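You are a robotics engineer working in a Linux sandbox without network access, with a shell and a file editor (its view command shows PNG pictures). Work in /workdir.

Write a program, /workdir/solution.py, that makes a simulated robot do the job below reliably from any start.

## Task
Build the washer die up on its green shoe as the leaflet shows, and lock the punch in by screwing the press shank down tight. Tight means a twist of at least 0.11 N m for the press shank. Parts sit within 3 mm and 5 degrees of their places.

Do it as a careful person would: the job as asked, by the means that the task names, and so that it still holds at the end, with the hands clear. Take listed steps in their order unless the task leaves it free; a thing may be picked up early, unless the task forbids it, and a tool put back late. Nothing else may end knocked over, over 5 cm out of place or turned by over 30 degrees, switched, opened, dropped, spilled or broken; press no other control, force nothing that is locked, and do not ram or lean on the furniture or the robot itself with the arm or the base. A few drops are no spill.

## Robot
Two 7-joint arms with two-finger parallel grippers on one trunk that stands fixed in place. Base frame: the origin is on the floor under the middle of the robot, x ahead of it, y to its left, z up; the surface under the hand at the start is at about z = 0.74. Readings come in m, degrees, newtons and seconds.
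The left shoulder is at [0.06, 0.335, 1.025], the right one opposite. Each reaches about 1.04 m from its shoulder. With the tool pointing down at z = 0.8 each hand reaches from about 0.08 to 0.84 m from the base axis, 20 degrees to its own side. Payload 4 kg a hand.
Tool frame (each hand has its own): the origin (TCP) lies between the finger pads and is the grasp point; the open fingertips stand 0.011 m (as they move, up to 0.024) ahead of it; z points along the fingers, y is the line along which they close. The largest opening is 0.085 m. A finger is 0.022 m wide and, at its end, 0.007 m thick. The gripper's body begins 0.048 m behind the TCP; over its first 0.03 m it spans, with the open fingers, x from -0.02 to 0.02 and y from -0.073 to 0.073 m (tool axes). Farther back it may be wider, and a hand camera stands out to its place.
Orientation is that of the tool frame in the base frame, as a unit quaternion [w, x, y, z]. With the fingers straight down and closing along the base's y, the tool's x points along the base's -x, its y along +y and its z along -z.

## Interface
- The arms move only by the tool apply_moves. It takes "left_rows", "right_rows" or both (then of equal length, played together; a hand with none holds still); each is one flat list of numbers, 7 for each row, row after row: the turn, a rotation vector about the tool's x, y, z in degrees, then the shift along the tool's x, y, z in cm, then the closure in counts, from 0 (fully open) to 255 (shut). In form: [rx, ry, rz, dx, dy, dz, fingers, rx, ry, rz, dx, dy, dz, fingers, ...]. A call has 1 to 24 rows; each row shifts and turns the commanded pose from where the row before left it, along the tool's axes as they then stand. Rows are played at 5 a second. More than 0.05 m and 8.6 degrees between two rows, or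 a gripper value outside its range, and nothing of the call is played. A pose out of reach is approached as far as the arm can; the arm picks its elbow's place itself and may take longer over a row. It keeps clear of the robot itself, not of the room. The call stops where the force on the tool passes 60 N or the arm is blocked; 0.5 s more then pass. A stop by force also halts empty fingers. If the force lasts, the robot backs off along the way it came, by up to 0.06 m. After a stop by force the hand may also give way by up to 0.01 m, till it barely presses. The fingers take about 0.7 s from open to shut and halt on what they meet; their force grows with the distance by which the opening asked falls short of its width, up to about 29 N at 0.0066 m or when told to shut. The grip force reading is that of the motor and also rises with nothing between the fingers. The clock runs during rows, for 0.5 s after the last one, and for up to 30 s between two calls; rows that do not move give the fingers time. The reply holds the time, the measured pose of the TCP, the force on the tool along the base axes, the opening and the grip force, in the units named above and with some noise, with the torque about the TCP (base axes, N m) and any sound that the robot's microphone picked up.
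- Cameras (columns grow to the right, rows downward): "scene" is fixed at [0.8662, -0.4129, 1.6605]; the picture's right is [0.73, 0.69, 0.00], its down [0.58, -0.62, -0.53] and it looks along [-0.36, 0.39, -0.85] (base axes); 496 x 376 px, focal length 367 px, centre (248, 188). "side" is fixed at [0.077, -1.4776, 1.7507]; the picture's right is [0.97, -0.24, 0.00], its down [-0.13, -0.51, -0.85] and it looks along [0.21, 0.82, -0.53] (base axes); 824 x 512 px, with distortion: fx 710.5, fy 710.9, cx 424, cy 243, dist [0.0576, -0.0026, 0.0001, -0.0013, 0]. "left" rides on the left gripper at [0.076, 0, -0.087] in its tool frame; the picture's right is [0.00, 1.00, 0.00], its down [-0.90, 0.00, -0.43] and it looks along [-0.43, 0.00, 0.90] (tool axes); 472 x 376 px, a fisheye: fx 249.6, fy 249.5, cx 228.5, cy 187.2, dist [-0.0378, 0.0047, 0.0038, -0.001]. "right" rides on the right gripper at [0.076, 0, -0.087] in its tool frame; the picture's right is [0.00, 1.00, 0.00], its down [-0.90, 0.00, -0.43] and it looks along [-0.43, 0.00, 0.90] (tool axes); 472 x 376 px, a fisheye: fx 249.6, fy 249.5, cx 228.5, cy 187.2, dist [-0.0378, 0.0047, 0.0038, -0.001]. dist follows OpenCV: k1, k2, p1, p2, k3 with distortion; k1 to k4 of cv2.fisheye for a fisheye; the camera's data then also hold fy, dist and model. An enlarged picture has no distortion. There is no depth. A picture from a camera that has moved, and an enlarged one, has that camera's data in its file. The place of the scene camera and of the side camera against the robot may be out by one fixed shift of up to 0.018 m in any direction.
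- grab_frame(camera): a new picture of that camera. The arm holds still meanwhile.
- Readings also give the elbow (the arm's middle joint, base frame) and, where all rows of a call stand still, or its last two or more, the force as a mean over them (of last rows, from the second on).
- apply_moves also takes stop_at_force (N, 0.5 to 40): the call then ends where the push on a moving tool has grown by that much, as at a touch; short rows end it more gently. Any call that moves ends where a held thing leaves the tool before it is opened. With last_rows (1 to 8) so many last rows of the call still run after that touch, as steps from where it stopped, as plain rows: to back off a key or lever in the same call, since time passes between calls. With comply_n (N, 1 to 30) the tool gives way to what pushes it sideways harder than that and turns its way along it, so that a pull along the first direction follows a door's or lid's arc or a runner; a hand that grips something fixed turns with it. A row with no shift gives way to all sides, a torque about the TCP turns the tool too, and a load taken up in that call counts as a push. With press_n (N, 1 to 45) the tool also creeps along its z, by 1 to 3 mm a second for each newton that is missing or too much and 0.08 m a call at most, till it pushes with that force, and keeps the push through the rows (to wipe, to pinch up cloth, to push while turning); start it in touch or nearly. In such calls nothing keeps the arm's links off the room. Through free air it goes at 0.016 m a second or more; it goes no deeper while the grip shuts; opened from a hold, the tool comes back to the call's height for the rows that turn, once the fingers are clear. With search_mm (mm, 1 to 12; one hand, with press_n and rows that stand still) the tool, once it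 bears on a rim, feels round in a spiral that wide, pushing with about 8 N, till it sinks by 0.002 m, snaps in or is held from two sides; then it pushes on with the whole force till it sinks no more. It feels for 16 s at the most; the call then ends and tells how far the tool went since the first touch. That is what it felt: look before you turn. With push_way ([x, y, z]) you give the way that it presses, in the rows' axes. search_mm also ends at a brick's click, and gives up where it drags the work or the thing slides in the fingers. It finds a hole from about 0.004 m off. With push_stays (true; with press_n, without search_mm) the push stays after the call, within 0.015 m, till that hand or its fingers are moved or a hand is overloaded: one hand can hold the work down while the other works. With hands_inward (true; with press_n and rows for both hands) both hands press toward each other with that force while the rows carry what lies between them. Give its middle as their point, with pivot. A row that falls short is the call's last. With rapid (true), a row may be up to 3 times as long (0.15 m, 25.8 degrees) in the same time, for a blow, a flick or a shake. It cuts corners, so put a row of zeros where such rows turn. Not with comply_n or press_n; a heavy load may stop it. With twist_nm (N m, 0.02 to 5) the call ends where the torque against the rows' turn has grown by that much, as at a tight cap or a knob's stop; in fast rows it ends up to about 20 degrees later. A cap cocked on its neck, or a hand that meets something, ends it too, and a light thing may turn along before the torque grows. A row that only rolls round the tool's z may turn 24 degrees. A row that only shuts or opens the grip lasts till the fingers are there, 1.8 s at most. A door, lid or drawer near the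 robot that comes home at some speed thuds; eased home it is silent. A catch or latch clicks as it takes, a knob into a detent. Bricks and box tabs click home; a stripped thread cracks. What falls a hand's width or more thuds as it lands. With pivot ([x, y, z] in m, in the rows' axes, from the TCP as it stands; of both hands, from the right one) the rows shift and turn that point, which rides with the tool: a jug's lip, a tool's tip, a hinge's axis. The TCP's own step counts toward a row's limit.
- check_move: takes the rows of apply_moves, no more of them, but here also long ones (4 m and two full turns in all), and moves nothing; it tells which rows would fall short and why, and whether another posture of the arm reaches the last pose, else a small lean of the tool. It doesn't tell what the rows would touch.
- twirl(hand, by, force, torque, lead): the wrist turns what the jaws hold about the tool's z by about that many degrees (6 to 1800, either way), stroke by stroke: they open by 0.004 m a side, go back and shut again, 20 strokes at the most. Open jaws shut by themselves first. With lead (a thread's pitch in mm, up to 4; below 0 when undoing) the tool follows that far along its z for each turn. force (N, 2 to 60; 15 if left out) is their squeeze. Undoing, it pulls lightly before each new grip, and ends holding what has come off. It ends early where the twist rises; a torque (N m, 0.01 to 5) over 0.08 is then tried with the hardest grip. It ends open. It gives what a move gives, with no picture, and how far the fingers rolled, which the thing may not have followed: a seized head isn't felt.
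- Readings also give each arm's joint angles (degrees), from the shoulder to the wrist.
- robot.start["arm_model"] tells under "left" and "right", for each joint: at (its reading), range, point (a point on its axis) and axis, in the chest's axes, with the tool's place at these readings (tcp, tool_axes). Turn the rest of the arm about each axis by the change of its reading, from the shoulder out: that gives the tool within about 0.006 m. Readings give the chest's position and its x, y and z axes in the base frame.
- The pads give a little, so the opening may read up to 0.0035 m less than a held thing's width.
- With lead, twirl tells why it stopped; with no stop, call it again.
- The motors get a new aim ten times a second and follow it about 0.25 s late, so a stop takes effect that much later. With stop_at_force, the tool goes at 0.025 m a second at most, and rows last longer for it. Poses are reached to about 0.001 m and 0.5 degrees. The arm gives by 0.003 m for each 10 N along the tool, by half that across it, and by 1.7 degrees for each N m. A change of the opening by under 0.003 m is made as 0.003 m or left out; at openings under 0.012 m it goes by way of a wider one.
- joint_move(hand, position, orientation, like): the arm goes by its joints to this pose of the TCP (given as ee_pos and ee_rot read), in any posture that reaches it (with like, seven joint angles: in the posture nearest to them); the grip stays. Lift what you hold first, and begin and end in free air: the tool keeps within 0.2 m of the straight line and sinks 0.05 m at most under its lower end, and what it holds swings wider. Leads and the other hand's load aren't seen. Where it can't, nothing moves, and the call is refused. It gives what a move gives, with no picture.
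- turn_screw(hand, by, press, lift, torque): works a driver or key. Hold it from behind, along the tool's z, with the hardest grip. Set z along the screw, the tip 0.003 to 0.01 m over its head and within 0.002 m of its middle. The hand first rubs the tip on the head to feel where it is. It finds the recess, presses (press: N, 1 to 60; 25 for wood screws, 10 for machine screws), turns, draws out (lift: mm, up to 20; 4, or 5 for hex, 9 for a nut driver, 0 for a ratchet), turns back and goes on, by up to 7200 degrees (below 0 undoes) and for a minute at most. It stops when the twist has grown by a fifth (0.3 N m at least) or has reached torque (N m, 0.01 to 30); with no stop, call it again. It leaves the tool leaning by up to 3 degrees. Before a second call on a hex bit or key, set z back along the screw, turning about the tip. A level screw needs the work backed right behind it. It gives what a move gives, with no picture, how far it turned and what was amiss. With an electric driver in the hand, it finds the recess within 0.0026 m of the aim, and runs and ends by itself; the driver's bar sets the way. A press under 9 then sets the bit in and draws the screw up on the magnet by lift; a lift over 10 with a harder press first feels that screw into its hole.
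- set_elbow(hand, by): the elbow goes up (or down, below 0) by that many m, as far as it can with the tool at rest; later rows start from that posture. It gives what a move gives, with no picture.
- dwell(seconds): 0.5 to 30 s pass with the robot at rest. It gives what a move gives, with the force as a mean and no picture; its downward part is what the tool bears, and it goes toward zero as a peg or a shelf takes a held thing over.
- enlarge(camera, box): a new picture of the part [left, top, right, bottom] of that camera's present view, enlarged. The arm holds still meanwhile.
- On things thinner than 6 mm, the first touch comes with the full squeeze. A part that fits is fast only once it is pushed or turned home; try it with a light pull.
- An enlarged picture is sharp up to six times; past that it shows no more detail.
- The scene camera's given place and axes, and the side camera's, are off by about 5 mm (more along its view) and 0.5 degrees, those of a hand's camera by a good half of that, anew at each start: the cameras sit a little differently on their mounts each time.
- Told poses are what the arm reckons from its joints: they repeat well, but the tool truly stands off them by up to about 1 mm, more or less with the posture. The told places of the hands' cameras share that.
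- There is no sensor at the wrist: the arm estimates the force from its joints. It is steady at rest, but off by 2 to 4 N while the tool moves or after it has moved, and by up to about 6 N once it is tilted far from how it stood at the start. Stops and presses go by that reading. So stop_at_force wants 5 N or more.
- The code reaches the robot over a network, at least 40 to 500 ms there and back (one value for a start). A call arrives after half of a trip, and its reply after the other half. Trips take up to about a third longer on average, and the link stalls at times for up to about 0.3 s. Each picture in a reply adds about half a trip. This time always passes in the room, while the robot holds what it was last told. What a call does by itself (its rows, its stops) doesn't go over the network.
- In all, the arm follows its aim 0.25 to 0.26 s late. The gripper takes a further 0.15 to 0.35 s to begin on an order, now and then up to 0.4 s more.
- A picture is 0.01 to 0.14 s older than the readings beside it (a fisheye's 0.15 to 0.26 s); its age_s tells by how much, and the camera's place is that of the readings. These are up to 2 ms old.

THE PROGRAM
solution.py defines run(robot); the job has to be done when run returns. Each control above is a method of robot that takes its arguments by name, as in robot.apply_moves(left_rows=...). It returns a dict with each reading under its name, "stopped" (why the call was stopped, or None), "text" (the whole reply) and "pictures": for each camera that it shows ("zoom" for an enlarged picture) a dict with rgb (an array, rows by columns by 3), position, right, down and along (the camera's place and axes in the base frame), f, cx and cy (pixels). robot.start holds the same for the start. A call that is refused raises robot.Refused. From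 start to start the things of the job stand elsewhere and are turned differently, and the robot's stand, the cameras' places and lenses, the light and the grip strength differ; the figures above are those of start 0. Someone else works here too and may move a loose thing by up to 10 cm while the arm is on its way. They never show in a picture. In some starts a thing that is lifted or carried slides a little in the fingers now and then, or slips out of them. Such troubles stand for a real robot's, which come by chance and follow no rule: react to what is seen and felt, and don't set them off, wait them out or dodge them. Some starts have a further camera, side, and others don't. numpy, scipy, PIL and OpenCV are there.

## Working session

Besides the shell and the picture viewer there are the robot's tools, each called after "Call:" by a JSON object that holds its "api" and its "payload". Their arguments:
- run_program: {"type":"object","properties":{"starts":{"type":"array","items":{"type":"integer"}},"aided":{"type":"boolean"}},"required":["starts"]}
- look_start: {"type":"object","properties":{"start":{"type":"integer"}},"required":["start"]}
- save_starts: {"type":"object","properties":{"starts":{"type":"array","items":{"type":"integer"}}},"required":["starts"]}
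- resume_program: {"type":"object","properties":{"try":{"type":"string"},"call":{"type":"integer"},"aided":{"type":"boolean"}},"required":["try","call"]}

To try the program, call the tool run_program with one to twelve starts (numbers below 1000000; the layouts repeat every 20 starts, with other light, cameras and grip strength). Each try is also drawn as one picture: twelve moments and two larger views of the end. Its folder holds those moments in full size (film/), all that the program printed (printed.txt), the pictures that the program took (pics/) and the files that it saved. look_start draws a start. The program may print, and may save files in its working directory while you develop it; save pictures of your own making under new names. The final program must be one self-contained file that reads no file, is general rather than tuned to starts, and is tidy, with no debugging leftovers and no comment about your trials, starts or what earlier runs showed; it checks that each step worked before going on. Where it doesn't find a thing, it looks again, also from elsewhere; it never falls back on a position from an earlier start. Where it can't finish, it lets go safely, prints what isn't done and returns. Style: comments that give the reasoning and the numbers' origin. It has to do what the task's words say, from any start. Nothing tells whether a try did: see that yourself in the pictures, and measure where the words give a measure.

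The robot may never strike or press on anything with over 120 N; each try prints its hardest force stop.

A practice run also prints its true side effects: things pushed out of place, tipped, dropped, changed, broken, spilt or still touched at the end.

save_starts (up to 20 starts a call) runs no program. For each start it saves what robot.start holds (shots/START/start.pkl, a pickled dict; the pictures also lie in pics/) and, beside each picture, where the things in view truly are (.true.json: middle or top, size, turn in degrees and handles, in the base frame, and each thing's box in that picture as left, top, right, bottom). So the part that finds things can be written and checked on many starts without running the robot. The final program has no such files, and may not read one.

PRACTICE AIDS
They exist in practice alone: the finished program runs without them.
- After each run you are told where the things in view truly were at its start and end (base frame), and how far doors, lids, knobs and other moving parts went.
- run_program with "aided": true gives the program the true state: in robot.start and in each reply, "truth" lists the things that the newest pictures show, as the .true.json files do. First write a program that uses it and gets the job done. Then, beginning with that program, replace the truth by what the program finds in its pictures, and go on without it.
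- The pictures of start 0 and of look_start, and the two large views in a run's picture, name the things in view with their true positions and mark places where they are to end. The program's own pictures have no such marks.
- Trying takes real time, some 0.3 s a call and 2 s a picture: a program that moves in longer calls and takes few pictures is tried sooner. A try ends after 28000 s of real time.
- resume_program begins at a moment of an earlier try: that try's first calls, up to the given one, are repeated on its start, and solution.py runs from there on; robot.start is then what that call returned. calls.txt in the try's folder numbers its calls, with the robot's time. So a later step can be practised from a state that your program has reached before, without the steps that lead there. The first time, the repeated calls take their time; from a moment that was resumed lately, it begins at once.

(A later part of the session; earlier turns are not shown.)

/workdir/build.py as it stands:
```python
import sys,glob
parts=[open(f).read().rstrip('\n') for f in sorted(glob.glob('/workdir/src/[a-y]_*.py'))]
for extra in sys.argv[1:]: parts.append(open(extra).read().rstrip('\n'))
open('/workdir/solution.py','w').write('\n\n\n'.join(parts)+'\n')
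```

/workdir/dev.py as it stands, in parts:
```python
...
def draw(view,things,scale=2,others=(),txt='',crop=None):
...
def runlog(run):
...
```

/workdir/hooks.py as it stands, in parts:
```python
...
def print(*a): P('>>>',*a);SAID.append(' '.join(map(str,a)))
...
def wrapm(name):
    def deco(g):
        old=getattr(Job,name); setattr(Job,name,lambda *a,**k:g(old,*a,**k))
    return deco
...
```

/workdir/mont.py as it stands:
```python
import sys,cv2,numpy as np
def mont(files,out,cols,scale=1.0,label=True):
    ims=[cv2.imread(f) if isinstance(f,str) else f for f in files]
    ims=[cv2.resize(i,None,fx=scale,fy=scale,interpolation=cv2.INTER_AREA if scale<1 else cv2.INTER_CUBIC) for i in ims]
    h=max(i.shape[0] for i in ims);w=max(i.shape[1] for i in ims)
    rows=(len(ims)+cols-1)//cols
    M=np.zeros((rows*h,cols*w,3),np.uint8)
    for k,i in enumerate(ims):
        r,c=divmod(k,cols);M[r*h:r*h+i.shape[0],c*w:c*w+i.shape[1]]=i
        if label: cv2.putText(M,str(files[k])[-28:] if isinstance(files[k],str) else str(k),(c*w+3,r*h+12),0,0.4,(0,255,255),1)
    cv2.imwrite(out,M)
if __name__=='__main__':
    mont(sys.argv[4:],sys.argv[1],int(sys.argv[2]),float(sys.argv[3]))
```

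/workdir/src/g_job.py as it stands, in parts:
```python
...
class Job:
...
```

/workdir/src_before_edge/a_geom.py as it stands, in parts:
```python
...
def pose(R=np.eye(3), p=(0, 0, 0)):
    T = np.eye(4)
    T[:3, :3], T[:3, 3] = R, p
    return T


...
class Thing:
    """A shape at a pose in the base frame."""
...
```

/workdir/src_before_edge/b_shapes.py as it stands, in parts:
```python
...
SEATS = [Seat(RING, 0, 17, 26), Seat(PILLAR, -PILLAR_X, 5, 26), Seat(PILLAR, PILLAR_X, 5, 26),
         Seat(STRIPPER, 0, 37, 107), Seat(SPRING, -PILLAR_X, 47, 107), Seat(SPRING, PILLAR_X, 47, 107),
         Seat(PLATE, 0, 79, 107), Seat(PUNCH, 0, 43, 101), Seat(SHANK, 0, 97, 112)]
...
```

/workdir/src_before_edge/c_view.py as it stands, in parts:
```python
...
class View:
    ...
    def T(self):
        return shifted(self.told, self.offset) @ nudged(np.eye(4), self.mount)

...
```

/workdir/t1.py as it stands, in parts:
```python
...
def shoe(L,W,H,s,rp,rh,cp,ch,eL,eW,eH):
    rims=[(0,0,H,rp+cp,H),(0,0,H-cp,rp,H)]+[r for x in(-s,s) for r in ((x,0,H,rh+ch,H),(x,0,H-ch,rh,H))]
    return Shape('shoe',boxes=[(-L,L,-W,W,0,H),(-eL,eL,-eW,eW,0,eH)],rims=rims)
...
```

```bash
cd /workdir && sed -n 112,133p runs/035_start75/log.txt | cut -c1-200; cat src/b_shapes.py; cat hooks.py | head -70
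```

```text
[1199.8] PLAN die spring left final=True pitch 0 w 29.4 cost 0.0 pick [601.3 377.7 775.6] lean 1 [550.  51. -29.] place [525.1  -3.5 822.4] lean 0 [586.  59. -35.] 0s
[1211.1]   hover d [-0.5  0.9 -0.1] die spring at [600.6 378.3 756.1] tilt 0.4 score 0.78 err [-0.4  1.3  0.1] true tilt 0
[1220.0]   picked gap 29.4 joints [-4. 46.  2. 83. -2. 52. -6.]
[1226.8]   inhand d [-0.9 -0.8  0.5] ang [-0.4  0.3  0. ] die spring at [523.8  -2.6 888.2] tilt 0.5 score 0.69 err [-0.2  0.4  0.2] true tilt 1
[1241.9]   let go: foot [525.3  -2.8 786.6] F [-0.8  2.2  5. ] joints [ 34.  48.  -4.  75.   3.  57. -22.]
[1256.2]   close(2) die spring at [525.6  -2.9 803.6] tilt 0.6 score 0.74 err [-0.4  0.1  0.6] true tilt 0 from [525.1  -3.5 803. ] 2s
[1267.6] PLAN punch plate right final=True pitch 0 w 43.8 cost 0.0 pick [ 470.4 -252.8  784.2] lean 0 [429.  39. -24.] place [525.1 -49.5 839.7] lean 0 [562.  58. -43.] 1s
[1275.3]   hover d [ 0.2 -0.2 -0. ] punch plate at [ 470.6 -252.9  774.4] tilt 0.2 score 0.58 err [0.6 0.1 0.4] true tilt 0
[1284.3]   picked gap 44.2 joints [-16.  39. -39. 108.  34.  45.  25.]
[1287.7] FORCED DROP punch plate [525.3 -49.2 875.1]
[1291.0] >>> Trying again: the part slipped out of the fingers.
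[1299.3]   close(2) punch plate at [492.6 -41.  789.1] tilt 130.9 score 0.28 err [34.6 -7.  21.1] true tilt 157 from [525.1 -49.5 830. ] 28s
[1345.0]   close(4) punch plate at [458.8 -33.5 768.3] tilt 158.8 score 0.51 err [0.8 0.5 0.3] true tilt 157 from [492.6 -41.  789.1] 18s
[1373.3] PLAN punch plate left final=False pitch 150 w 43.8 cost 0.0 pick [458.7 -35.  784.5] lean 11 [606.  68. -44.] place [597.1 453.1 811.9] lean 60 [604.  75. 133.] 1s
[1382.8]   hover d [-0.5  0.3  0.1] punch plate at [458.7 -33.3 768.6] tilt 156.8 score 0.61 err [0.7 0.7 0.6] true tilt 157
[1391.7]   picked gap 44.2 joints [ 42.  50.  -1.  72.   1.  67. -34.]
[1401.2]   inhand d [-2.1 -0.6 -0.3] ang [-1.8  0.1  0.8] punch plate at [603.3 439.2 828.7] tilt 90.0 score 0.59 err [ 0.3  0.2 -0.3] true tilt 90
[1408.5]     apply_moves left [598.  451.1 812.2] F [-1.1  0.1 -1.9] [-62.  77. -51.  71.  -7.  65. 112.] stopped in row 7 (left hand): the force on the tool changed by as much as was asked; the comma
[1408.5]   let go: foot [599.1 448.7 805.5] F [-1.1  0.1 -1.9] joints [-62.  77. -51.  71.  -7.  65. 112.]
[1422.3]   close(2) punch plate at [601.8 437.8 806.1] tilt 90.0 score 0.60 err [-0.2  0.8  0.1] true tilt 90 from [601.1 438.5 806. ] 4s
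[1422.3] PLAN punch plate left final=True pitch -20 w 43.8 cost 0.0 pick [603.4 432.1 810.1] lean 70 [ 659.  109. -144.] place [525.1 -45.5 836. ] lean 20 [ 551.   41. -124.] 0s
[1439.4]   hover d [-0.1 -0.5  0.2] punch plate at [601.6 437.3 806.3] tilt 90.3 score 0.60 err [-0.4  0.3  0.3] true tilt 90
# ---------------------------------------------------------------- the things of the job
# Sizes in mm, measured in close-up pictures. Origins lie in the middle of the underside.

TABLE_Z = 740.0
PILLAR_X = 46.0         # pillar holes, either side of the die's middle
SHOE_TOP = 26.0


def bore(x, y, z, radius, chamfer):
    """The two rims of a chamfered hole in a face that looks up."""
    return [(x, y, z, radius + chamfer, z), (x, y, z - chamfer, radius, z)]


SHOE = Shape("shoe", boxes=[(-72, 72, -42, 42, 0, SHOE_TOP), (-95.7, 95.7, -29.7, 29.7, 0, 10)],
             rims=bore(0, 0, SHOE_TOP, 15.25, 1.25) + bore(-PILLAR_X, 0, SHOE_TOP, 8.1, 1.3)
             + bore(PILLAR_X, 0, SHOE_TOP, 8.1, 1.3),
             bulk=[(76, 92, -8, 8, 10, 17), (-92, -76, -8, 8, 10, 17)],      # the bolts that fix it
             step=2, colour="green", swatch=lattice((-55, -20, 20, 55), (-28, 28), [SHOE_TOP]))
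RING = Shape("die ring", profile=[(14, 0), (15, 1), (15, 19), (14, 20)],
             rims=[(0, 0, 0, 6.5, 0), (0, 0, 20, 6.5, 20)], colour="steel", swatch=circle(10, 10))
PILLAR = Shape("guide pillar", profile=[(6.5, 0), (8, 1.5), (8, 100.5), (6.5, 102)],
               colour="steel", swatch=lattice([0], [0], (4, 25, 77, 98)))
STRIPPER = Shape("stripper plate", boxes=[(-63.7, 63.7, -19.8, 19.8, 0, 10)],
                 rims=bore(0, 0, 10, 6.8, 1.3) + bore(-PILLAR_X, 0, 10, 8.4, 1.3) + bore(PILLAR_X, 0, 10, 8.4, 1.3),
                 colour="black", swatch=lattice((-55, -22, 22, 55), (-13, 13), [9]))
SPRING = Shape("die spring", profile=[(14.7, 0), (14.7, 32)], rims=[(0, 0, 0, 8.9, 0), (0, 0, 32, 8.9, 32)],
               colour="red", swatch=circle(11.5, 16))
PLATE = Shape("punch plate", boxes=[(-66, 66, -21.9, 21.9, 0, 12)], profile=[(12, 12), (12, 20.5), (10.6, 22)],
              rims=bore(0, 0, 22, 6.6, 1.25) + [(0, 0, 0, 6.6, 0)]
              + [(x, 0, z, 8.5, z) for x in (-PILLAR_X, PILLAR_X) for z in (0, 12)],
              colour="blue", swatch=lattice((-58, -28, 28, 58), (-15, 15), [11]))
PUNCH = Shape("piercing punch", profile=[(5.6, 0), (6.35, 0.8), (6.35, 58.7), (9, 58.7), (9, 67.6), (7.6, 69)],
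              colour="steel", swatch=lattice([0], [0], (30, 55, 62, 67)))
SHANK = Shape("press shank", profile=[(17.8, 0), (17.8, 25), (16.8, 26), (12.5, 26), (12.5, 31), (10.4, 33),
                                      (10.4, 37), (12.5, 40), (12.5, 48), (10.5, 50)],
              rims=[(0, 0, 0, 14.2, 0), (0, 0, 1.2, 13, 0)], colour="black", swatch=circle(14, 12))
PILLAR_HOLDER = Shape("pillar holder", boxes=[(-66, 66, -92, 92, 0, 14), (-66, 66, 40, 92, 14, 40)],
                      rims=[(x, 66, 40, 9.3, 40) for x in (-44, 44)], step=3,
                      colour="wood", swatch=lattice((-45, 0, 45), (-70, -20, 66), [14]))
PLATE_HOLDER = Shape("plate holder", boxes=[(-74, 74, -104, 104, 0, 14), (-74, 0, 52, 104, 14, 44),
                                            (-28, -20, -96, 42, 14, 23), (20, 28, -96, 42, 14, 23)],
                     rims=[(-37.5, 80, 44, 7.2, 44)], step=3,
                     colour="wood", swatch=[(-55, 65, 44), (-15, 92, 44), (20, 90, 14), (55, 60, 14), (55, 92, 14)])
# The leaflet's board (z along it, its print facing -y) with its ruled lines and its plan of the die.
LEAFLET = Shape("leaflet", boxes=[(-210, 210, 0, 3, 0, 292)], bulk=[(-210, 210, 0, 85, 0, 200)],
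                lines=[((-200, 0, z), (200, 0, z)) for z in (8, 100, 188)]
                + [((x, 0, z), (x, 0, 276)) for x, z in ((-200, 8), (-100, 100), (0, 8), (100, 100), (200, 8))]
                + [((40, 0, z), (157, 0, z)) for z in (13, 84)] + [((x, 0, 24), (x, 0, 73)) for x in (22, 176)],
                step=4, colour="green", swatch=lattice((60, 100, 140), [0], (21, 76)))
LEAFLET_LEAN = 25.0

# Ends alike: these parts fit either way up.
REVERSIBLE = (RING, PILLAR, SPRING, STRIPPER)
FLAT_TOPPED = (SHOE, PILLAR_HOLDER, PLATE_HOLDER, STRIPPER, PLATE)
HOLDER_OF = {PILLAR: PILLAR_HOLDER, PUNCH: PLATE_HOLDER}
RODS = (PILLAR, PUNCH)
# The round parts, with the tilt at which they lie on their side (the shank rests on its nut and its stem).
LYING = {RING: 90, PILLAR: 90, SPRING: 90, PUNCH: 87, SHANK: 103}

# Where parts may be pinched: height over the foot, and width there. A round part is fitted by the first.
GRIPS = {RING: [(15, 30)], PILLAR: [(85, 16), (51, 16)], STRIPPER: [(5, 39.6), (7.5, 39.6)], SPRING: [(22, 29.4)],
         PLATE: [(6, 43.8), (9, 43.8), (17.5, 24)], PUNCH: [(64, 18), (38, 12.7)], SHANK: [(24, 35.6), (16, 35.6)]}

# The leaflet's steps. x is along the shoe; over the shoe's underside, the part's foot ends at foot and meets
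# its hole or its pillar at mouth. The heights add up from the parts' sizes and the holes' depths.
Seat = collections.namedtuple("Seat", "shape x foot mouth")
SEATS = [Seat(RING, 0, 17, 26), Seat(PILLAR, -PILLAR_X, 5, 26), Seat(PILLAR, PILLAR_X, 5, 26),
         Seat(STRIPPER, 0, 37, 107), Seat(SPRING, -PILLAR_X, 47, 107), Seat(SPRING, PILLAR_X, 47, 107),
         Seat(PLATE, 0, 79, 107), Seat(PUNCH, 0, 43, 101), Seat(SHANK, 0, 97, 112)]
THREAD_LENGTH, THREAD_PITCH = 6.0, 1.5      # from that seat the shank screws down on to the plate
# dev only: logging wrappers
import pickle,time,traceback
np.set_printoptions(precision=1,suppress=True,linewidth=190)
LOG=[];TR={};CTX={}
LF=open('log.txt','w');_print=print;SAID=[]
def P(*a): _print(f'[{CTX.get("t",0):6.1f}]',*a,flush=True,file=LF)
def print(*a): P('>>>',*a);SAID.append(' '.join(map(str,a)))
def vdict(v): return dict(rgb=v.rgb,told=shifted(v.told,v.offset),f=v.f,c=v.c,mount=v.mount.copy(),screens=[(round(2*t.shape.boxes[0,1,0]),t.T) for t in v.screens])
def tl(ts): return [(t.shape.name,t.T,t.score) for t in ts]
def terr(th):
    c=[t for t in CTX.get('truth') or [] if t['name']==th.shape.name]
    if not c: return 'no truth'
    t=min(c,key=lambda t:np.linalg.norm(np.array(t['centre'])*1000-th.centre))
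    return f"err {th.centre-np.array(t['centre'])*1000} true tilt {t['tilt']}"
def desc(th): return f"{th.shape.name} at {th.centre} tilt {angle(th.axis,EZ):.1f} score {th.score:.2f} {terr(th)}" if th else 'None'
class Spy:
    def __init__(s,r): s.r=r;s.start=r.start;s.Refused=r.Refused
    def __getattr__(s,n):
        def f(**k):
            r=getattr(s.r,n)(**k)
            if 'time_s' in r: CTX['t']=r['time_s']
            if n in('apply_moves','dwell'):
                for h in('left','right'): TR.setdefault(h,[]).append((r['time_s'],r[h+'_ee_pos'],r[h+'_ee_rot'],r[h+'_joint angles'],r[h+'_elbow']))
                CTX['last']=r
            if n=='enlarge': CTX['truth']=r.get('truth')
            if n=='check_move':
                if 'every row is in reach' not in r['text']: P('   check:',r['text'][:200].replace('\n',' '),CTX['last'][list(k)[0][:-5]+'_joint angles'],np.array(list(k.values())[0]).reshape(-1,7)[:,:6].round().tolist()[:4])
            elif r.get('stopped') or n in('twirl','joint_move') or 'search_mm' in k:
                h=k.get('hand') or ('left' if 'left_rows' in k else 'right')
                extra=[l for l in r['text'].split('\n') if not l.startswith(('left_','right_','chest','time_s'))]
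                P('   ',n,h,np.array(r[h+'_ee_pos'])*1000,'F',np.array(r[h+'_contact_force']),np.array(r[h+'_joint angles']).round(),' '.join(l for l in extra if 'allow a turn' not in l)[:200])
            elif 'sound' in r.get('text','') : P('    sound',[l for l in r['text'].split('\n') if 'sound' in l])
            return r
        return f
def wrap(name):
    def deco(g):
        old=globals()[name]; globals()[name]=lambda *a,**k:g(old,*a,**k)
    return deco
def wrapm(name):
    def deco(g):
        old=getattr(Job,name); setattr(Job,name,lambda *a,**k:g(old,*a,**k))
    return deco
@wrap('close_match')
def _(old,guesses,views,known):
    t=time.process_time();r=old(guesses,views,known);P(f'  close({len(views)}) {desc(r)} from {guesses[0].centre} {time.process_time()-t:.0f}s')
    LOG.append(dict(tag='close',t=CTX['t'],guesses=tl(guesses),views=[vdict(v) for v in views],known=tl(known),r=tl([r]),truth=CTX.get('truth')));return r
@wrap('match_in_hand')
def _(old,held,tool,view,known):
    r=old(held,tool,view,known);d=r.centre-held.centre
    P(f'  inhand d {d} ang {np.degrees(Rotation.from_matrix(r.T[:3,:3]@held.T[:3,:3].T).as_rotvec())} {desc(Thing(r.shape,tool@r.T,r.score))}')
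    LOG.append(dict(tag='hand',t=CTX['t'],held=tl([held]),tool=tool,views=[vdict(view)],known=tl(known),r=tl([r]),truth=CTX.get('truth')));return r
@wrap('fit')
def _(old,shape,T,views,sigma,*a,**k):
    r=old(shape,T,views,sigma,*a,**k)
    if CTX.get('pick'):
        P(f'  hover d {r.T[:3,3]-T[:3,3]} {desc(r)}');LOG.append(dict(tag='hover',t=CTX['t'],guesses=[(shape.name,T,1)],views=[vdict(v) for v in views],known=tl(a[0]),r=tl([r]),truth=CTX.get('truth')))
    return r
@wrap('calibrate')
def _(old,shoe,views):
    r=old(shoe,views);P(f'calib({len(views)}) {r.T[:3,3]} yaw {yaw_of(r.T):.2f} score {r.score:.2f} mount {views[0].mount[:3]} {np.degrees(views[0].mount[3:])}')
    LOG.append(dict(tag='calib',t=CTX['t'],guesses=tl([shoe]),views=[vdict(v) for v in views],known=[],r=tl([r])));return r
@wrap('overview_matches')
def _(old,shape,views,known,table,*a):
    t=time.process_time();r=old(shape,views,known,table,*a);P(f' overview {shape.name}:',*a,*[f'{x.centre.round()} {x.score:.2f}' for x in r[:3]],f'{time.process_time()-t:.0f}s');return r
@wrap('found_again')
def _(old,th,views,known):
    r=old(th,views,known)
    if not r: P(' gone:',th.shape.name,th.centre)
    elif r.differs(th)>3+th.shape.step*2: P(' moved:',th.shape.name,th.centre,r.centre)
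    return r
```

```bash
cd /workdir && cat > t51.py <<'E'
from dev import *
L=runlog('035_start75');ims=[]
for l in L:
    if 1400<l['t']<1460 and l['tag'] in('close','hover','hand'):
        for v in l['views']:
            r=l['r'][0]
            if l['tag']=='hand': r=Thing(r.shape,l['tool']@r.T)
            ims.append(cv2.resize(draw(v,[r],1,txt=f"{l['tag']} {l['t']:.0f}"),(380,380)))
        print(l['tag'],l['t'],r.centre,r.axis,[t for t in l['truth'] if t['name']=='punch plate'])
cv2.imwrite('v/m.png',np.hstack(ims))
E
python3 t51.py
```

```text
hand 1401.2 [603.34 439.23 828.74] [ 0.22 -0.97  0.  ] [{'name': 'punch plate', 'centre': [0.603, 0.439, 0.829], 'size': [0.132, 0.044, 0.022], 'yaw': -56.0, 'tilt': 90, 'foot_top_z': [0.763, 0.895]}]
close 1422.3 [601.76 437.83 806.14] [ 0.27 -0.96 -0.  ] [{'name': 'punch plate', 'centre': [0.602, 0.437, 0.806], 'size': [0.132, 0.044, 0.022], 'yaw': 106.0, 'tilt': 90, 'foot_top_z': [0.74, 0.872]}]
hover 1439.4 [601.63 437.29 806.33] [ 0.27 -0.96 -0.  ] [{'name': 'punch plate', 'centre': [0.602, 0.437, 0.806], 'size': [0.132, 0.044, 0.022], 'yaw': 106.0, 'tilt': 90, 'foot_top_z': [0.74, 0.872]}]
hand 1458.0 [523.65 -47.16 874.93] [0.   0.02 1.  ] [{'name': 'punch plate', 'centre': [0.524, -0.022, 0.854], 'size': [0.132, 0.044, 0.022], 'yaw': 90.0, 'tilt': 168, 'foot_top_z': [0.829, 0.879]}]
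```

View /workdir/v/m.png

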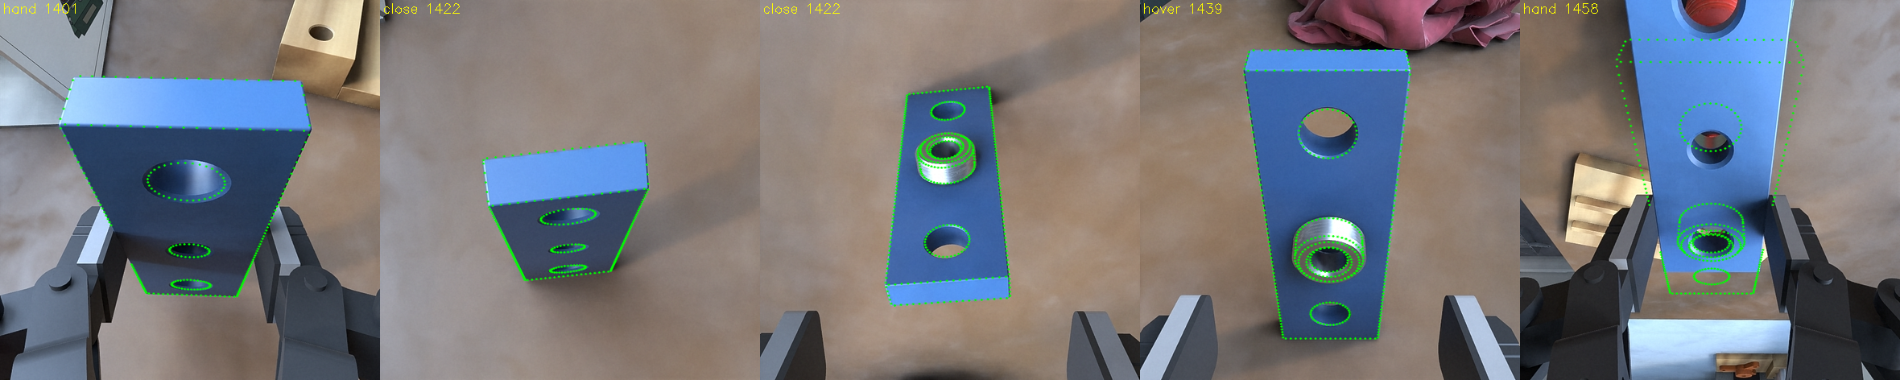

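```bash
cd /workdir && python3 build.py hooks.py && python3 -c "import solution"
```

```text
(no output)
```

Call:
{"api": "resume_program", "payload": {"try": "035_start77", "call": 735, "aided": true}}

```text
start 77: the program crashed; ended at 1844 s after 0 calls; force stops 0; side effects: none; picture: runs/036_start77/film.png
truly, at the start (base frame, m): guide pillar middle [0.656, 0.389, 0.801], turned -97.0 degrees; die spring middle [0.705, 0.117, 0.756], turned -137.0 degrees; guide pillar middle [0.646, 0.301, 0.801], turned -97.0 degrees; die spring middle [0.555, -0.021, 0.756], turned -93.0 degrees; die ring middle [0.515, 0.441, 0.756], turned -139.0 degrees; stripper plate middle [0.447, -0.159, 0.768], turned -80.0 degrees; punch plate middle [0.518, -0.146, 0.774], turned -80.0 degrees; piercing punch middle [0.797, -0.034, 0.774], turned -31.0 degrees; press shank middle [0.735, -0.157, 0.758], turned 7.0 degrees; pillar holder middle [0.586, 0.353, 0.76], turned -97.0 degrees; plate holder middle [0.518, -0.146, 0.762], turned -80.0 degrees; washer die leaflet middle [0.924, 0.268, 0.873], turned -100.0 degrees
truly, at the end (base frame, m): guide pillar middle [0.575, 0.146, 0.796], turned 9.0 degrees; die spring middle [0.575, 0.055, 0.803], turned 26.0 degrees; guide pillar middle [0.575, 0.054, 0.796], turned 112.0 degrees; die spring middle [0.496, -0.254, 0.755], turned -128.0 degrees; die ring middle [0.575, 0.1, 0.767], turned 55.0 degrees; stripper plate middle [0.575, 0.1, 0.782], turned -90.0 degrees; punch plate middle [0.518, -0.146, 0.774], turned -80.0 degrees; piercing punch middle [0.797, -0.034, 0.774], turned -31.0 degrees; press shank middle [0.735, -0.157, 0.758], turned 7.0 degrees; pillar holder middle [0.586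, 0.355, 0.76], turned -98.0 degrees; plate holder middle [0.518, -0.146, 0.762], turned -80.0 degrees; washer die leaflet middle [0.924, 0.268, 0.873], turned -100.0 degrees
Traceback (most recent call last):
  File "solution.py", line 1755, in run
    print(f'END t={CTX["t"]:.0f} cpu={time.process_time()-t:.0f}');_print(' | '.join(s.replace('Trying again: ','').replace('the part slipped out of the fingers','slip').replace('The washer die is built up and its press shank is tight','DONE')[-300:] for s in SAID))
                   ~~~^^^^^
KeyError: 't'
```

```bash
cd /workdir && cat runs/036_start77/log.txt | cut -c1-200 | tail; tail -22 hooks.py | cut -c1-220; head -c 1500 runs/036_start77/printed.txt
```

```text
  File "solution.py", line 1640, in run
    job = Job(robot)
  File "solution.py", line 1218, in __init__
    self.arms = [Arm(robot, side, readings) for side in ("left", "right")]
                 ~~~^^^^^^^^^^^^^^^^^^^^^^^
  File "solution.py", line 889, in __init__
    self.lens = readings["pictures"][side]
                ~~~~~~~~~~~~~~~~~~~~^^^^^^
KeyError: 'left'

def _(old,s,plan,part):
    CTX['pick']=True
    try: return old(s,plan,part)
    finally: CTX['pick']=False;P(f'  picked gap {plan.arm.gap:.1f} joints {plan.arm.joints.round()}')
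@wrapm('let_go')
def _(old,s,arm):
    P(f'  let go: foot {(arm.T@arm.held.T)[:3,3] if arm.held else None} F {np.array(arm.readings[arm.side+"_contact_force"])} joints {arm.joints.round()}');return old(s,arm)
_play=Arm.play
def play(s,poses,**k):
    r=_play(s,poses,**k)
    if r=='the arm fell short': P('   SHORT',s.side,'goal',poses[-1][:3,3],'at',s.T[:3,3],'tw %.1f'%twist_between(poses[-1],s.T),len(poses),s.joints.round(),k)
    return r
Arm.play=play
_run=run
def run(robot):
    t=time.process_time()
    try: _run(Spy(robot))
    except Exception: print(traceback.format_exc())
    print(f'END t={CTX["t"]:.0f} cpu={time.process_time()-t:.0f}');_print(' | '.join(s.replace('Trying again: ','').replace('the part slipped out of the fingers','slip').replace('The washer die is built up and its press 
    for l in LOG:
        for v in l['views']: v['rgb']=cv2.imencode('.png',v['rgb'])[1]
    pickle.dump(LOG,open('log.pkl','wb'));pickle.dump(TR,open('trace.pkl','wb'))
Traceback (most recent call last):
  File "solution.py", line 1755, in run
    print(f'END t={CTX["t"]:.0f} cpu={time.process_time()-t:.0f}');_print(' | '.join(s.replace('Trying again: ','').replace('the part slipped out of the fingers','slip').replace('The washer die is built up and its press shank is tight','DONE')[-300:] for s in SAID))
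                   ~~~^^^^^
KeyError: 't'
```

```bash
cd /workdir && cat > resume.py <<'E'
# dev only: a resumed start lacks the hand cameras' pictures
_run2=run
def run(robot):
    pics={s:robot.grab_frame(camera=s)['pictures'][s] for s in('left','right')}
    robot.start={**robot.start,'pictures':pics}
    _run2(robot)
E
python3 build.py hooks.py resume.py && python3 -c "import solution"
```

```text
(no output)
```

Call:
{"api": "resume_program", "payload": {"try": "035_start77", "call": 735, "aided": true}}

```text
start 77: the program ran to its end; ended at 3579 s after 651 calls; force stops 0; side effects: none; picture: runs/037_start77/film.png
truly, at the start (base frame, m): guide pillar middle [0.656, 0.389, 0.801], turned -97.0 degrees; die spring middle [0.705, 0.117, 0.756], turned -137.0 degrees; guide pillar middle [0.646, 0.301, 0.801], turned -97.0 degrees; die spring middle [0.555, -0.021, 0.756], turned -93.0 degrees; die ring middle [0.515, 0.441, 0.756], turned -139.0 degrees; stripper plate middle [0.447, -0.159, 0.768], turned -80.0 degrees; punch plate middle [0.518, -0.146, 0.774], turned -80.0 degrees; piercing punch middle [0.797, -0.034, 0.774], turned -31.0 degrees; press shank middle [0.735, -0.157, 0.758], turned 7.0 degrees; pillar holder middle [0.586, 0.353, 0.76], turned -97.0 degrees; plate holder middle [0.518, -0.146, 0.762], turned -80.0 degrees; washer die leaflet middle [0.924, 0.268, 0.873], turned -100.0 degrees
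truly, at the end (base frame, m): guide pillar middle [0.575, 0.146, 0.796], turned 9.0 degrees; die spring middle [0.575, 0.055, 0.803], turned 26.0 degrees; guide pillar middle [0.575, 0.054, 0.796], turned 112.0 degrees; die spring middle [0.496, -0.254, 0.755], turned -128.0 degrees; die ring middle [0.575, 0.1, 0.767], turned 55.0 degrees; stripper plate middle [0.575, 0.1, 0.782], turned -90.0 degrees; punch plate middle [0.518, -0.146, 0.774], turned -80.0 degrees; piercing punch middle [0.797, -0.034, 0.774], turned -31.0 degrees; press shank middle [0.735, -0.157, 0.758], turned 7.0 degrees; pillar holder middle [0.586, 0.355, 0.76], turned -98.0 degrees
Stopped, as the die ring can't be found. Parts not fitted: die ring, guide pillar, guide pillar, stripper plate, die spring, die spring, punch plate, piercing punch, press shank. The press shank is not known to be tight. | END t=3579 cpu=675
```

```bash
cd /workdir && cat >> resume.py <<'E'
ALL=list(SEATS);_begin=Job.begin;_fit=Job.fit_part
@wrapm('find_shoe')
def _(old,s,views):
    old(s,views)
    if s.shoe: s.built=[Thing(q.shape,s.shoe.T@pose(p=(q.x,0,q.foot))) for q in ALL[:5]]
@wrapm('fit_part')
def _(old,s):
    if s.seat not in ALL[:5]: old(s)
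E
python3 build.py hooks.py resume.py && python3 -c "import solution"
```

```text
(no output)
```

Call:
{"api": "resume_program", "payload": {"try": "035_start77", "call": 735, "aided": true}}

```text
start 77: the program ran to its end; ended at 2833 s after 408 calls; force stops 0; side effects: none; picture: runs/038_start77/film.png
truly, at the start (base frame, m): guide pillar middle [0.656, 0.389, 0.801], turned -97.0 degrees; die spring middle [0.705, 0.117, 0.756], turned -137.0 degrees; guide pillar middle [0.646, 0.301, 0.801], turned -97.0 degrees; die spring middle [0.555, -0.021, 0.756], turned -93.0 degrees; die ring middle [0.515, 0.441, 0.756], turned -139.0 degrees; stripper plate middle [0.447, -0.159, 0.768], turned -80.0 degrees; punch plate middle [0.518, -0.146, 0.774], turned -80.0 degrees; piercing punch middle [0.797, -0.034, 0.774], turned -31.0 degrees; press shank middle [0.735, -0.157, 0.758], turned 7.0 degrees; pillar holder middle [0.586, 0.353, 0.76], turned -97.0 degrees; plate holder middle [0.518, -0.146, 0.762], turned -80.0 degrees; washer die leaflet middle [0.924, 0.268, 0.873], turned -100.0 degrees
truly, at the end (base frame, m): guide pillar middle [0.575, 0.146, 0.796], turned 9.0 degrees; die spring middle [0.575, 0.055, 0.803], turned 26.0 degrees; guide pillar middle [0.575, 0.054, 0.796], turned 112.0 degrees; die spring middle [0.575, 0.147, 0.803], turned -164.0 degrees; die ring middle [0.575, 0.1, 0.767], turned 55.0 degrees; stripper plate middle [0.575, 0.1, 0.782], turned -90.0 degrees; punch plate middle [0.575, 0.101, 0.83], turned -91.0 degrees; piercing punch middle [0.575, 0.101, 0.818], turned -107.0 degrees; press shank middle [0.575, 0.101, 0.856], turned -164.0 degrees; pillar holder middle [0.586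, 0.355, 0.76], turned -98.0 degrees
the arm fell short. | DONE. | END t=2833 cpu=142
```

```bash
cd /workdir && python3 build.py && python3 -c "import solution" && awk 'length>120' solution.py | wc -l && grep -n -i "hooks\|CTX\|truth\|open(\|pickle\|stress\|debug" solution.py; python3 -m pyflakes solution.py 2>&1 | head; wc -l solution.py; cp solution.py solution_039.bak; md5sum solution.py
```

```text
0
python3.13: No module named pyflakes
1651 solution.py
7c72e62db710f3e587755f9c17827cb7  solution.py
```

Call:
{"api": "run_program", "payload": {"starts": [120,121,122,123,124,125,126,127,128,129]}}

```text
start 120: the program ran to its end; ended at 1029 s after 456 calls; force stops 0; side effects: none; picture: runs/039_start120/film.png
truly, at the start (base frame, m): guide pillar middle [0.662, 0.232, 0.801], turned -123.0 degrees; die spring middle [0.603, -0.044, 0.756], turned 11.0 degrees; guide pillar middle [0.614, 0.158, 0.801], turned -123.0 degrees; die spring middle [0.657, 0.063, 0.756], turned -88.0 degrees; die ring middle [0.392, 0.186, 0.75], turned 41.0 degrees; stripper plate middle [0.423, -0.229, 0.768], turned -100.0 degrees; punch plate middle [0.494, -0.241, 0.774], turned -100.0 degrees; piercing punch middle [0.685, -0.264, 0.774], turned -111.0 degrees; press shank middle [0.595, -0.416, 0.758], turned -109.0 degrees; plate holder middle [0.494, -0.241, 0.762], turned -100.0 degrees; pillar holder middle [0.583, 0.231, 0.76], turned -123.0 degrees; washer die leaflet middle [0.841, 0.122, 0.873], turned -85.0 degrees
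truly, at the end (base frame, m): guide pillar middle [0.525, -0.004, 0.796], turned -83.0 degrees; die spring middle [0.525, -0.095, 0.803], turned 130.0 degrees; guide pillar middle [0.525, -0.096, 0.796], turned -113.0 degrees; die spring middle [0.524, -0.004, 0.803], turned 167.0 degrees; die ring middle [0.525, -0.05, 0.767], turned 58.0 degrees; stripper plate middle [0.525, -0.05, 0.782], turned -89.0 degrees; punch plate middle [0.525, -0.05, 0.83], turned -89.0 degrees; piercing punch middle [0.525, -0.05, 0.818], turned -65.0 degrees; press shank middle [0.525, -0.05, 0.856], turned 64.0 degrees; plate holder middle [0.494, -0.241, 0.762], turned -100.0 degrees; pillar holder middle [0.583, 0.231, 0.76], turned -123.0 degrees
Trying again: the part slipped out of the fingers.
The washer die is built up and its press shank is tight.

start 121: the program ran to its end; ended at 1340 s after 567 calls; force stops 0; side effects: none; picture: runs/039_start121/film.png
truly, at the start (base frame, m): guide pillar middle [0.705, 0.317, 0.801], turned -92.0 degrees; die spring middle [0.396, 0.194, 0.756], turned -88.0 degrees; guide pillar middle [0.701, 0.229, 0.801], turned -92.0 degrees; die spring middle [0.445, 0.174, 0.756], turned -115.0 degrees; die ring middle [0.599, 0.394, 0.75], turned 100.0 degrees; stripper plate middle [0.507, -0.181, 0.768], turned -88.0 degrees; punch plate middle [0.579, -0.179, 0.774], turned -88.0 degrees; piercing punch middle [0.66, 0.011, 0.774], turned 117.0 degrees; press shank middle [0.727, -0.24, 0.758], turned -91.0 degrees; plate holder middle [0.579, -0.179, 0.762], turned -88.0 degrees; pillar holder middle [0.637, 0.276, 0.76], turned -92.0 degrees
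truly, at the end (base frame, m): guide pillar middle [0.575, 0.096, 0.796], turned -135.0 degrees; die spring middle [0.575, 0.097, 0.803], turned 172.0 degrees; guide pillar middle [0.575, 0.004, 0.796], turned -157.0 degrees; die spring middle [0.575, 0.004, 0.803], turned -69.0 degrees; die ring middle [0.575, 0.05, 0.767], turned 1.0 degrees; stripper plate middle [0.575, 0.05, 0.782], turned -90.0 degrees; punch plate middle [0.575, 0.05, 0.83], turned -91.0 degrees; piercing punch middle [0.575, 0.05, 0.818], turned 117.0 degrees; press shank middle [0.575, 0.05, 0.856], turned -110.0 degrees; pillar holder middle [0.636, 0.275, 0.76], turned -92.0 degrees
Trying again: the piercing punch won't go in.
The washer die is built up and its press shank is tight.

start 122: the program ran to its end; ended at 1284 s after 515 calls; force stops 0; side effects: none; picture: runs/039_start122/film.png
truly, at the start (base frame, m): guide pillar middle [0.664, 0.187, 0.801], turned -111.0 degrees; die spring middle [0.434, 0.199, 0.756], turned 133.0 degrees; guide pillar middle [0.633, 0.105, 0.801], turned -111.0 degrees; die spring middle [0.546, 0.167, 0.77], turned 107.0 degrees; die ring middle [0.608, 0.042, 0.75], turned 152.0 degrees; stripper plate middle [0.432, -0.34, 0.768], turned -81.0 degrees; punch plate middle [0.503, -0.329, 0.774], turned -81.0 degrees; piercing punch middle [0.652, -0.246, 0.774], turned -127.0 degrees; press shank middle [0.738, -0.335, 0.758], turned 22.0 degrees; plate holder middle [0.503, -0.329, 0.762], turned -81.0 degrees; pillar holder middle [0.586, 0.169, 0.76], turned -111.0 degrees
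truly, at the end (base frame, m): guide pillar middle [0.575, -0.054, 0.796], turned 93.0 degrees; die spring middle [0.575, -0.053, 0.803], turned 161.0 degrees; guide pillar middle [0.575, -0.146, 0.796], turned 158.0 degrees; die spring middle [0.575, -0.145, 0.803], turned 148.0 degrees; die ring middle [0.575, -0.1, 0.767], turned 159.0 degrees; stripper plate middle [0.575, -0.1, 0.782], turned -89.0 degrees; punch plate middle [0.575, -0.099, 0.83], turned -90.0 degrees; piercing punch middle [0.575, -0.1, 0.818], turned -125.0 degrees; press shank middle [0.575, -0.099, 0.856], turned 55.0 degrees; plate holder middle [0.503, -0.329, 0.762], turned -81.0 degrees; red t-shirt middle [0.604, 0.776, 0.781], its own corners (two of the hem, then the upper outer ends) [[0.469, 0.82, 0.742], [0.605, 0.794, 0.741], [0.519, 0.7, 0.743], [0.535, 0.855, 0.741]], the middle of its top edge [0.744, 0.767, 0.749], 13% lying open
The washer die is built up and its press shank is tight.

start 123: the program ran to its end; ended at 1283 s after 507 calls; force stops 0; side effects: none; picture: runs/039_start123/film.png
truly, at the start (base frame, m): guide pillar middle [0.449, 0.233, 0.801], turned -77.0 degrees; die spring middle [0.324, -0.004, 0.756], turned 116.0 degrees; guide pillar middle [0.468, 0.147, 0.801], turned -77.0 degrees; die spring middle [0.517, 0.126, 0.756], turned -173.0 degrees; die ring middle [0.564, 0.277, 0.75], turned 53.0 degrees; stripper plate middle [0.307, -0.251, 0.768], turned -109.0 degrees; punch plate middle [0.375, -0.275, 0.774], turned -109.0 degrees; piercing punch middle [0.565, -0.149, 0.774], turned 90.0 degrees; press shank middle [0.523, -0.266, 0.758], turned -14.0 degrees; pillar holder middle [0.394, 0.175, 0.76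], turned -77.0 degrees; washer die leaflet middle [0.716, 0.156, 0.873], turned -88.0 degrees; plate holder middle [0.375, -0.275, 0.762], turned -109.0 degrees
truly, at the end (base frame, m): guide pillar middle [0.425, -0.004, 0.796], turned -106.0 degrees; die spring middle [0.426, -0.096, 0.803], turned -148.0 degrees; guide pillar middle [0.425, -0.096, 0.796], turned -102.0 degrees; die spring middle [0.424, -0.004, 0.803], turned -101.0 degrees; die ring middle [0.425, -0.05, 0.767], turned -83.0 degrees; stripper plate middle [0.425, -0.049, 0.782], turned -89.0 degrees; punch plate middle [0.425, -0.049, 0.83], turned -90.0 degrees; piercing punch middle [0.425, -0.049, 0.818], turned -20.0 degrees; press shank middle [0.425, -0.049, 0.856], turned -157.0 degrees; plate holder middle [0.374, -0.275, 0.762], turned -109.0 degrees; pillar holder middle [0.394, 0.175, 0.76], turned -77.0 degrees
Trying again: the part slipped out of the fingers.
The washer die is built up and its press shank is tight.

start 124: the program ran to its end; ended at 1248 s after 518 calls; force stops 0; side effects: none; picture: runs/039_start124/film.png
truly, at the start (base frame, m): guide pillar middle [0.494, 0.229, 0.801], turned -82.0 degrees; die spring middle [0.686, 0.215, 0.756], turned 115.0 degrees; guide pillar middle [0.507, 0.142, 0.801], turned -82.0 degrees; die spring middle [0.644, -0.026, 0.756], turned -73.0 degrees; die ring middle [0.343, 0.083, 0.75], turned 159.0 degrees; stripper plate middle [0.45, -0.244, 0.768], turned -85.0 degrees; punch plate middle [0.522, -0.238, 0.774], turned -85.0 degrees; piercing punch middle [0.639, -0.102, 0.774], turned -101.0 degrees; press shank middle [0.659, -0.264, 0.765], turned 13.0 degrees; plate holder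 middle [0.522, -0.238, 0.762], turned -85.0 degrees; pillar holder middle [0.435, 0.176, 0.76], turned -82.0 degrees; washer die leaflet middle [0.863, 0.173, 0.873], turned -91.0 degrees
truly, at the end (base frame, m): guide pillar middle [0.525, 0.046, 0.796], turned -68.0 degrees; die spring middle [0.525, 0.046, 0.803], turned 44.0 degrees; guide pillar middle [0.525, -0.046, 0.796], turned -22.0 degrees; die spring middle [0.525, -0.045, 0.803], turned -92.0 degrees; die ring middle [0.525, 0.0, 0.767], turned -138.0 degrees; stripper plate middle [0.525, 0.0, 0.782], turned -89.0 degrees; punch plate middle [0.525, 0.0, 0.83], turned -90.0 degrees; piercing punch middle [0.525, 0.0, 0.818], turned -152.0 degrees; press shank middle [0.525, 0.0, 0.856], turned -68.0 degrees; plate holder middle [0.522, -0.238, 0.762], turned -85.0 degrees; pillar holder middle [0.436, 0.176, 0.76], turned -82.0 degrees
The washer die is built up and its press shank is tight.

start 125: the program ran to its end; ended at 1071 s after 462 calls; force stops 0; side effects: none; picture: runs/039_start125/film.png
truly, at the start (base frame, m): guide pillar middle [0.563, 0.227, 0.801], turned -98.0 degrees; die spring middle [0.278, 0.252, 0.756], turned 53.0 degrees; guide pillar middle [0.55, 0.14, 0.801], turned -98.0 degrees; die spring middle [0.541, -0.044, 0.756], turned -15.0 degrees; die ring middle [0.53, 0.305, 0.75], turned -8.0 degrees; stripper plate middle [0.301, -0.244, 0.768], turned -84.0 degrees; punch plate middle [0.373, -0.236, 0.774], turned -84.0 degrees; piercing punch middle [0.599, -0.249, 0.774], turned -115.0 degrees; press shank middle [0.542, -0.381, 0.758], turned -64.0 degrees; pillar holder middle [0.491, 0.193, 0.76], turned -98.0 degrees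; plate holder middle [0.373, -0.236, 0.762], turned -84.0 degrees; washer die leaflet middle [0.763, 0.278, 0.873], turned -95.0 degrees
truly, at the end (base frame, m): guide pillar middle [0.425, 0.046, 0.796], turned -177.0 degrees; die spring middle [0.425, 0.046, 0.803], turned 144.0 degrees; guide pillar middle [0.425, -0.046, 0.796], turned -142.0 degrees; die spring middle [0.426, -0.045, 0.803], turned 123.0 degrees; die ring middle [0.425, 0.0, 0.767], turned -66.0 degrees; stripper plate middle [0.425, 0.0, 0.782], turned -89.0 degrees; punch plate middle [0.426, 0.001, 0.83], turned -90.0 degrees; piercing punch middle [0.426, 0.001, 0.818], turned -95.0 degrees; press shank middle [0.426, 0.001, 0.856], turned -141.0 degrees; plate holder middle [0.373, -0.236, 0.762], turned -84.0 degrees; pillar holder middle [0.491, 0.193, 0.76], turned -98.0 degrees; washer die leaflet middle [0.763, 0.278, 0.873], turned -95.0 degrees
The washer die is built up and its press shank is tight.

start 126: the program ran to its end; ended at 1151 s after 488 calls; force stops 0; side effects: none; picture: runs/039_start126/film.png
truly, at the start (base frame, m): guide pillar middle [0.554, 0.36, 0.801], turned -84.0 degrees; die spring middle [0.675, 0.075, 0.756], turned -79.0 degrees; guide pillar middle [0.563, 0.272, 0.801], turned -84.0 degrees; die spring middle [0.63, -0.044, 0.756], turned -56.0 degrees; die ring middle [0.643, 0.4, 0.75], turned -137.0 degrees; stripper plate middle [0.484, -0.228, 0.768], turned -84.0 degrees; punch plate middle [0.556, -0.22, 0.774], turned -84.0 degrees; piercing punch middle [0.685, -0.086, 0.774], turned -46.0 degrees; press shank middle [0.688, -0.356, 0.758], turned 179.0 degrees; plate holder middle [0.556, -0.22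, 0.762], turned -84.0 degrees; pillar holder middle [0.493, 0.309, 0.76], turned -84.0 degrees
truly, at the end (base frame, m): guide pillar middle [0.575, 0.096, 0.796], turned -69.0 degrees; die spring middle [0.575, 0.096, 0.803], turned -121.0 degrees; guide pillar middle [0.575, 0.004, 0.796], turned 112.0 degrees; die spring middle [0.575, 0.004, 0.803], turned -33.0 degrees; die ring middle [0.575, 0.05, 0.767], turned 97.0 degrees; stripper plate middle [0.575, 0.05, 0.782], turned -89.0 degrees; punch plate middle [0.575, 0.05, 0.83], turned -90.0 degrees; piercing punch middle [0.575, 0.05, 0.818], turned -93.0 degrees; press shank middle [0.575, 0.05, 0.856], turned 54.0 degrees; pillar holder middle [0.493, 0.309, 0.76], turned -84.0 degrees; plate holder middle [0.556, -0.22, 0.762], turned -84.0 degrees
The washer die is built up and its press shank is tight.

start 127: the program ran to its end; ended at 1219 s after 544 calls; force stops 0; side effects: none; picture: runs/039_start127/film.png
truly, at the start (base frame, m): guide pillar middle [0.525, 0.265, 0.801], turned -83.0 degrees; die spring middle [0.486, 0.343, 0.756], turned -12.0 degrees; guide pillar middle [0.536, 0.178, 0.801], turned -83.0 degrees; die spring middle [0.27, 0.272, 0.756], turned -124.0 degrees; die ring middle [0.36, -0.002, 0.75], turned -62.0 degrees; stripper plate middle [0.278, -0.225, 0.768], turned -88.0 degrees; punch plate middle [0.35, -0.222, 0.774], turned -88.0 degrees; piercing punch middle [0.698, -0.16, 0.774], turned -13.0 degrees; press shank middle [0.462, -0.354, 0.758], turned -166.0 degrees; plate holder middle [0.35, -0.222, 0.762], turned -88.0 degrees; pillar holder middle [0.465, 0.213, 0.76], turned -83.0 degrees; washer die leaflet middle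 [0.749, 0.313, 0.873], turned -104.0 degrees
truly, at the end (base frame, m): guide pillar middle [0.425, 0.047, 0.796], turned -112.0 degrees; die spring middle [0.425, 0.047, 0.803], turned 78.0 degrees; guide pillar middle [0.425, -0.045, 0.796], turned 109.0 degrees; die spring middle [0.425, -0.045, 0.803], turned -67.0 degrees; die ring middle [0.425, 0.0, 0.767], turned -126.0 degrees; stripper plate middle [0.425, 0.001, 0.782], turned -90.0 degrees; punch plate middle [0.425, 0.001, 0.83], turned -90.0 degrees; piercing punch middle [0.425, 0.001, 0.818], turned -129.0 degrees; press shank middle [0.425, 0.001, 0.856], turned -107.0 degrees; pillar holder middle [0.465, 0.213, 0.76], turned -82.0 degrees; washer die leaflet middle [0.749, 0.313, 0.873], turned -104.0 degrees; plate holder middle [0.35, -0.222, 0.762], turned -88.0 degrees
Trying again: the part slipped out of the fingers.
Trying again: the part slipped out of the fingers.
The washer die is built up and its press shank is tight.

start 128: the program ran to its end; ended at 1025 s after 455 calls; force stops 0; side effects: none; picture: runs/039_start128/film.png
truly, at the start (base frame, m): guide pillar middle [0.478, 0.382, 0.801], turned -76.0 degrees; die spring middle [0.39, 0.073, 0.756], turned 119.0 degrees; guide pillar middle [0.499, 0.297, 0.801], turned -76.0 degrees; die spring middle [0.359, 0.128, 0.756], turned 13.0 degrees; die ring middle [0.424, 0.189, 0.75], turned 66.0 degrees; stripper plate middle [0.373, -0.278, 0.768], turned -55.0 degrees; punch plate middle [0.432, -0.237, 0.774], turned -55.0 degrees; piercing punch middle [0.498, -0.089, 0.774], turned -39.0 degrees; press shank middle [0.609, -0.252, 0.758], turned 112.0 degrees; plate holder middle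 [0.432, -0.237, 0.762], turned -55.0 degrees; pillar holder middle [0.424, 0.324, 0.76], turned -76.0 degrees; washer die leaflet middle [0.77, 0.352, 0.873], turned -84.0 degrees
truly, at the end (base frame, m): guide pillar middle [0.475, 0.096, 0.796], turned -160.0 degrees; die spring middle [0.475, 0.004, 0.803], turned 137.0 degrees; guide pillar middle [0.475, 0.004, 0.796], turned 26.0 degrees; die spring middle [0.475, 0.097, 0.803], turned 91.0 degrees; die ring middle [0.475, 0.05, 0.767], turned -60.0 degrees; stripper plate middle [0.475, 0.05, 0.782], turned -89.0 degrees; punch plate middle [0.475, 0.05, 0.83], turned 90.0 degrees; piercing punch middle [0.475, 0.05, 0.818], turned -119.0 degrees; press shank middle [0.475, 0.05, 0.856], turned -12.0 degrees; pillar holder middle [0.424, 0.324, 0.76], turned -76.0 degrees; plate holder middle [0.432, -0.237, 0.762], turned -55.0 degrees; washer die leaflet middle [0.77, 0.352, 0.873], turned -84.0 degrees
The washer die is built up and its press shank is tight.

start 129: the program ran to its end; ended at 1038 s after 496 calls; force stops 0; side effects: none; picture: runs/039_start129/film.png
truly, at the start (base frame, m): guide pillar middle [0.514, 0.315, 0.801], turned -83.0 degrees; die spring middle [0.619, 0.015, 0.756], turned 155.0 degrees; guide pillar middle [0.525, 0.228, 0.801], turned -83.0 degrees; die spring middle [0.384, -0.044, 0.756], turned -80.0 degrees; die ring middle [0.45, 0.178, 0.75], turned -179.0 degrees; stripper plate middle [0.314, -0.195, 0.768], turned -91.0 degrees; punch plate middle [0.386, -0.195, 0.774], turned -91.0 degrees; piercing punch middle [0.598, -0.154, 0.774], turned 175.0 degrees; press shank middle [0.631, -0.27, 0.758], turned -46.0 degrees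; plate holder middle [0.386, -0.195, 0.762], turned -91.0 degrees; pillar holder middle [0.454, 0.263, 0.76], turned -83.0 degrees; washer die leaflet middle [0.773, 0.141, 0.873], turned -94.0 degrees
truly, at the end (base frame, m): guide pillar middle [0.475, 0.046, 0.796], turned 158.0 degrees; die spring middle [0.475, 0.047, 0.803], turned 81.0 degrees; guide pillar middle [0.475, -0.046, 0.796], turned -133.0 degrees; die spring middle [0.476, -0.046, 0.803], turned 144.0 degrees; die ring middle [0.475, 0.0, 0.767], turned 163.0 degrees; stripper plate middle [0.475, 0.0, 0.782], turned -90.0 degrees; punch plate middle [0.476, 0.0, 0.83], turned -91.0 degrees; piercing punch middle [0.476, 0.0, 0.818], turned 158.0 degrees; press shank middle [0.476, 0.0, 0.856], turned -148.0 degrees; pillar holder middle [0.454, 0.263, 0.76], turned -83.0 degrees; plate holder middle [0.386, -0.195, 0.762], turned -91.0 degrees
Trying again: the part slipped out of the fingers.
Trying again: the part slipped out of the fingers.
The washer die is built up and its press shank is tight.
```

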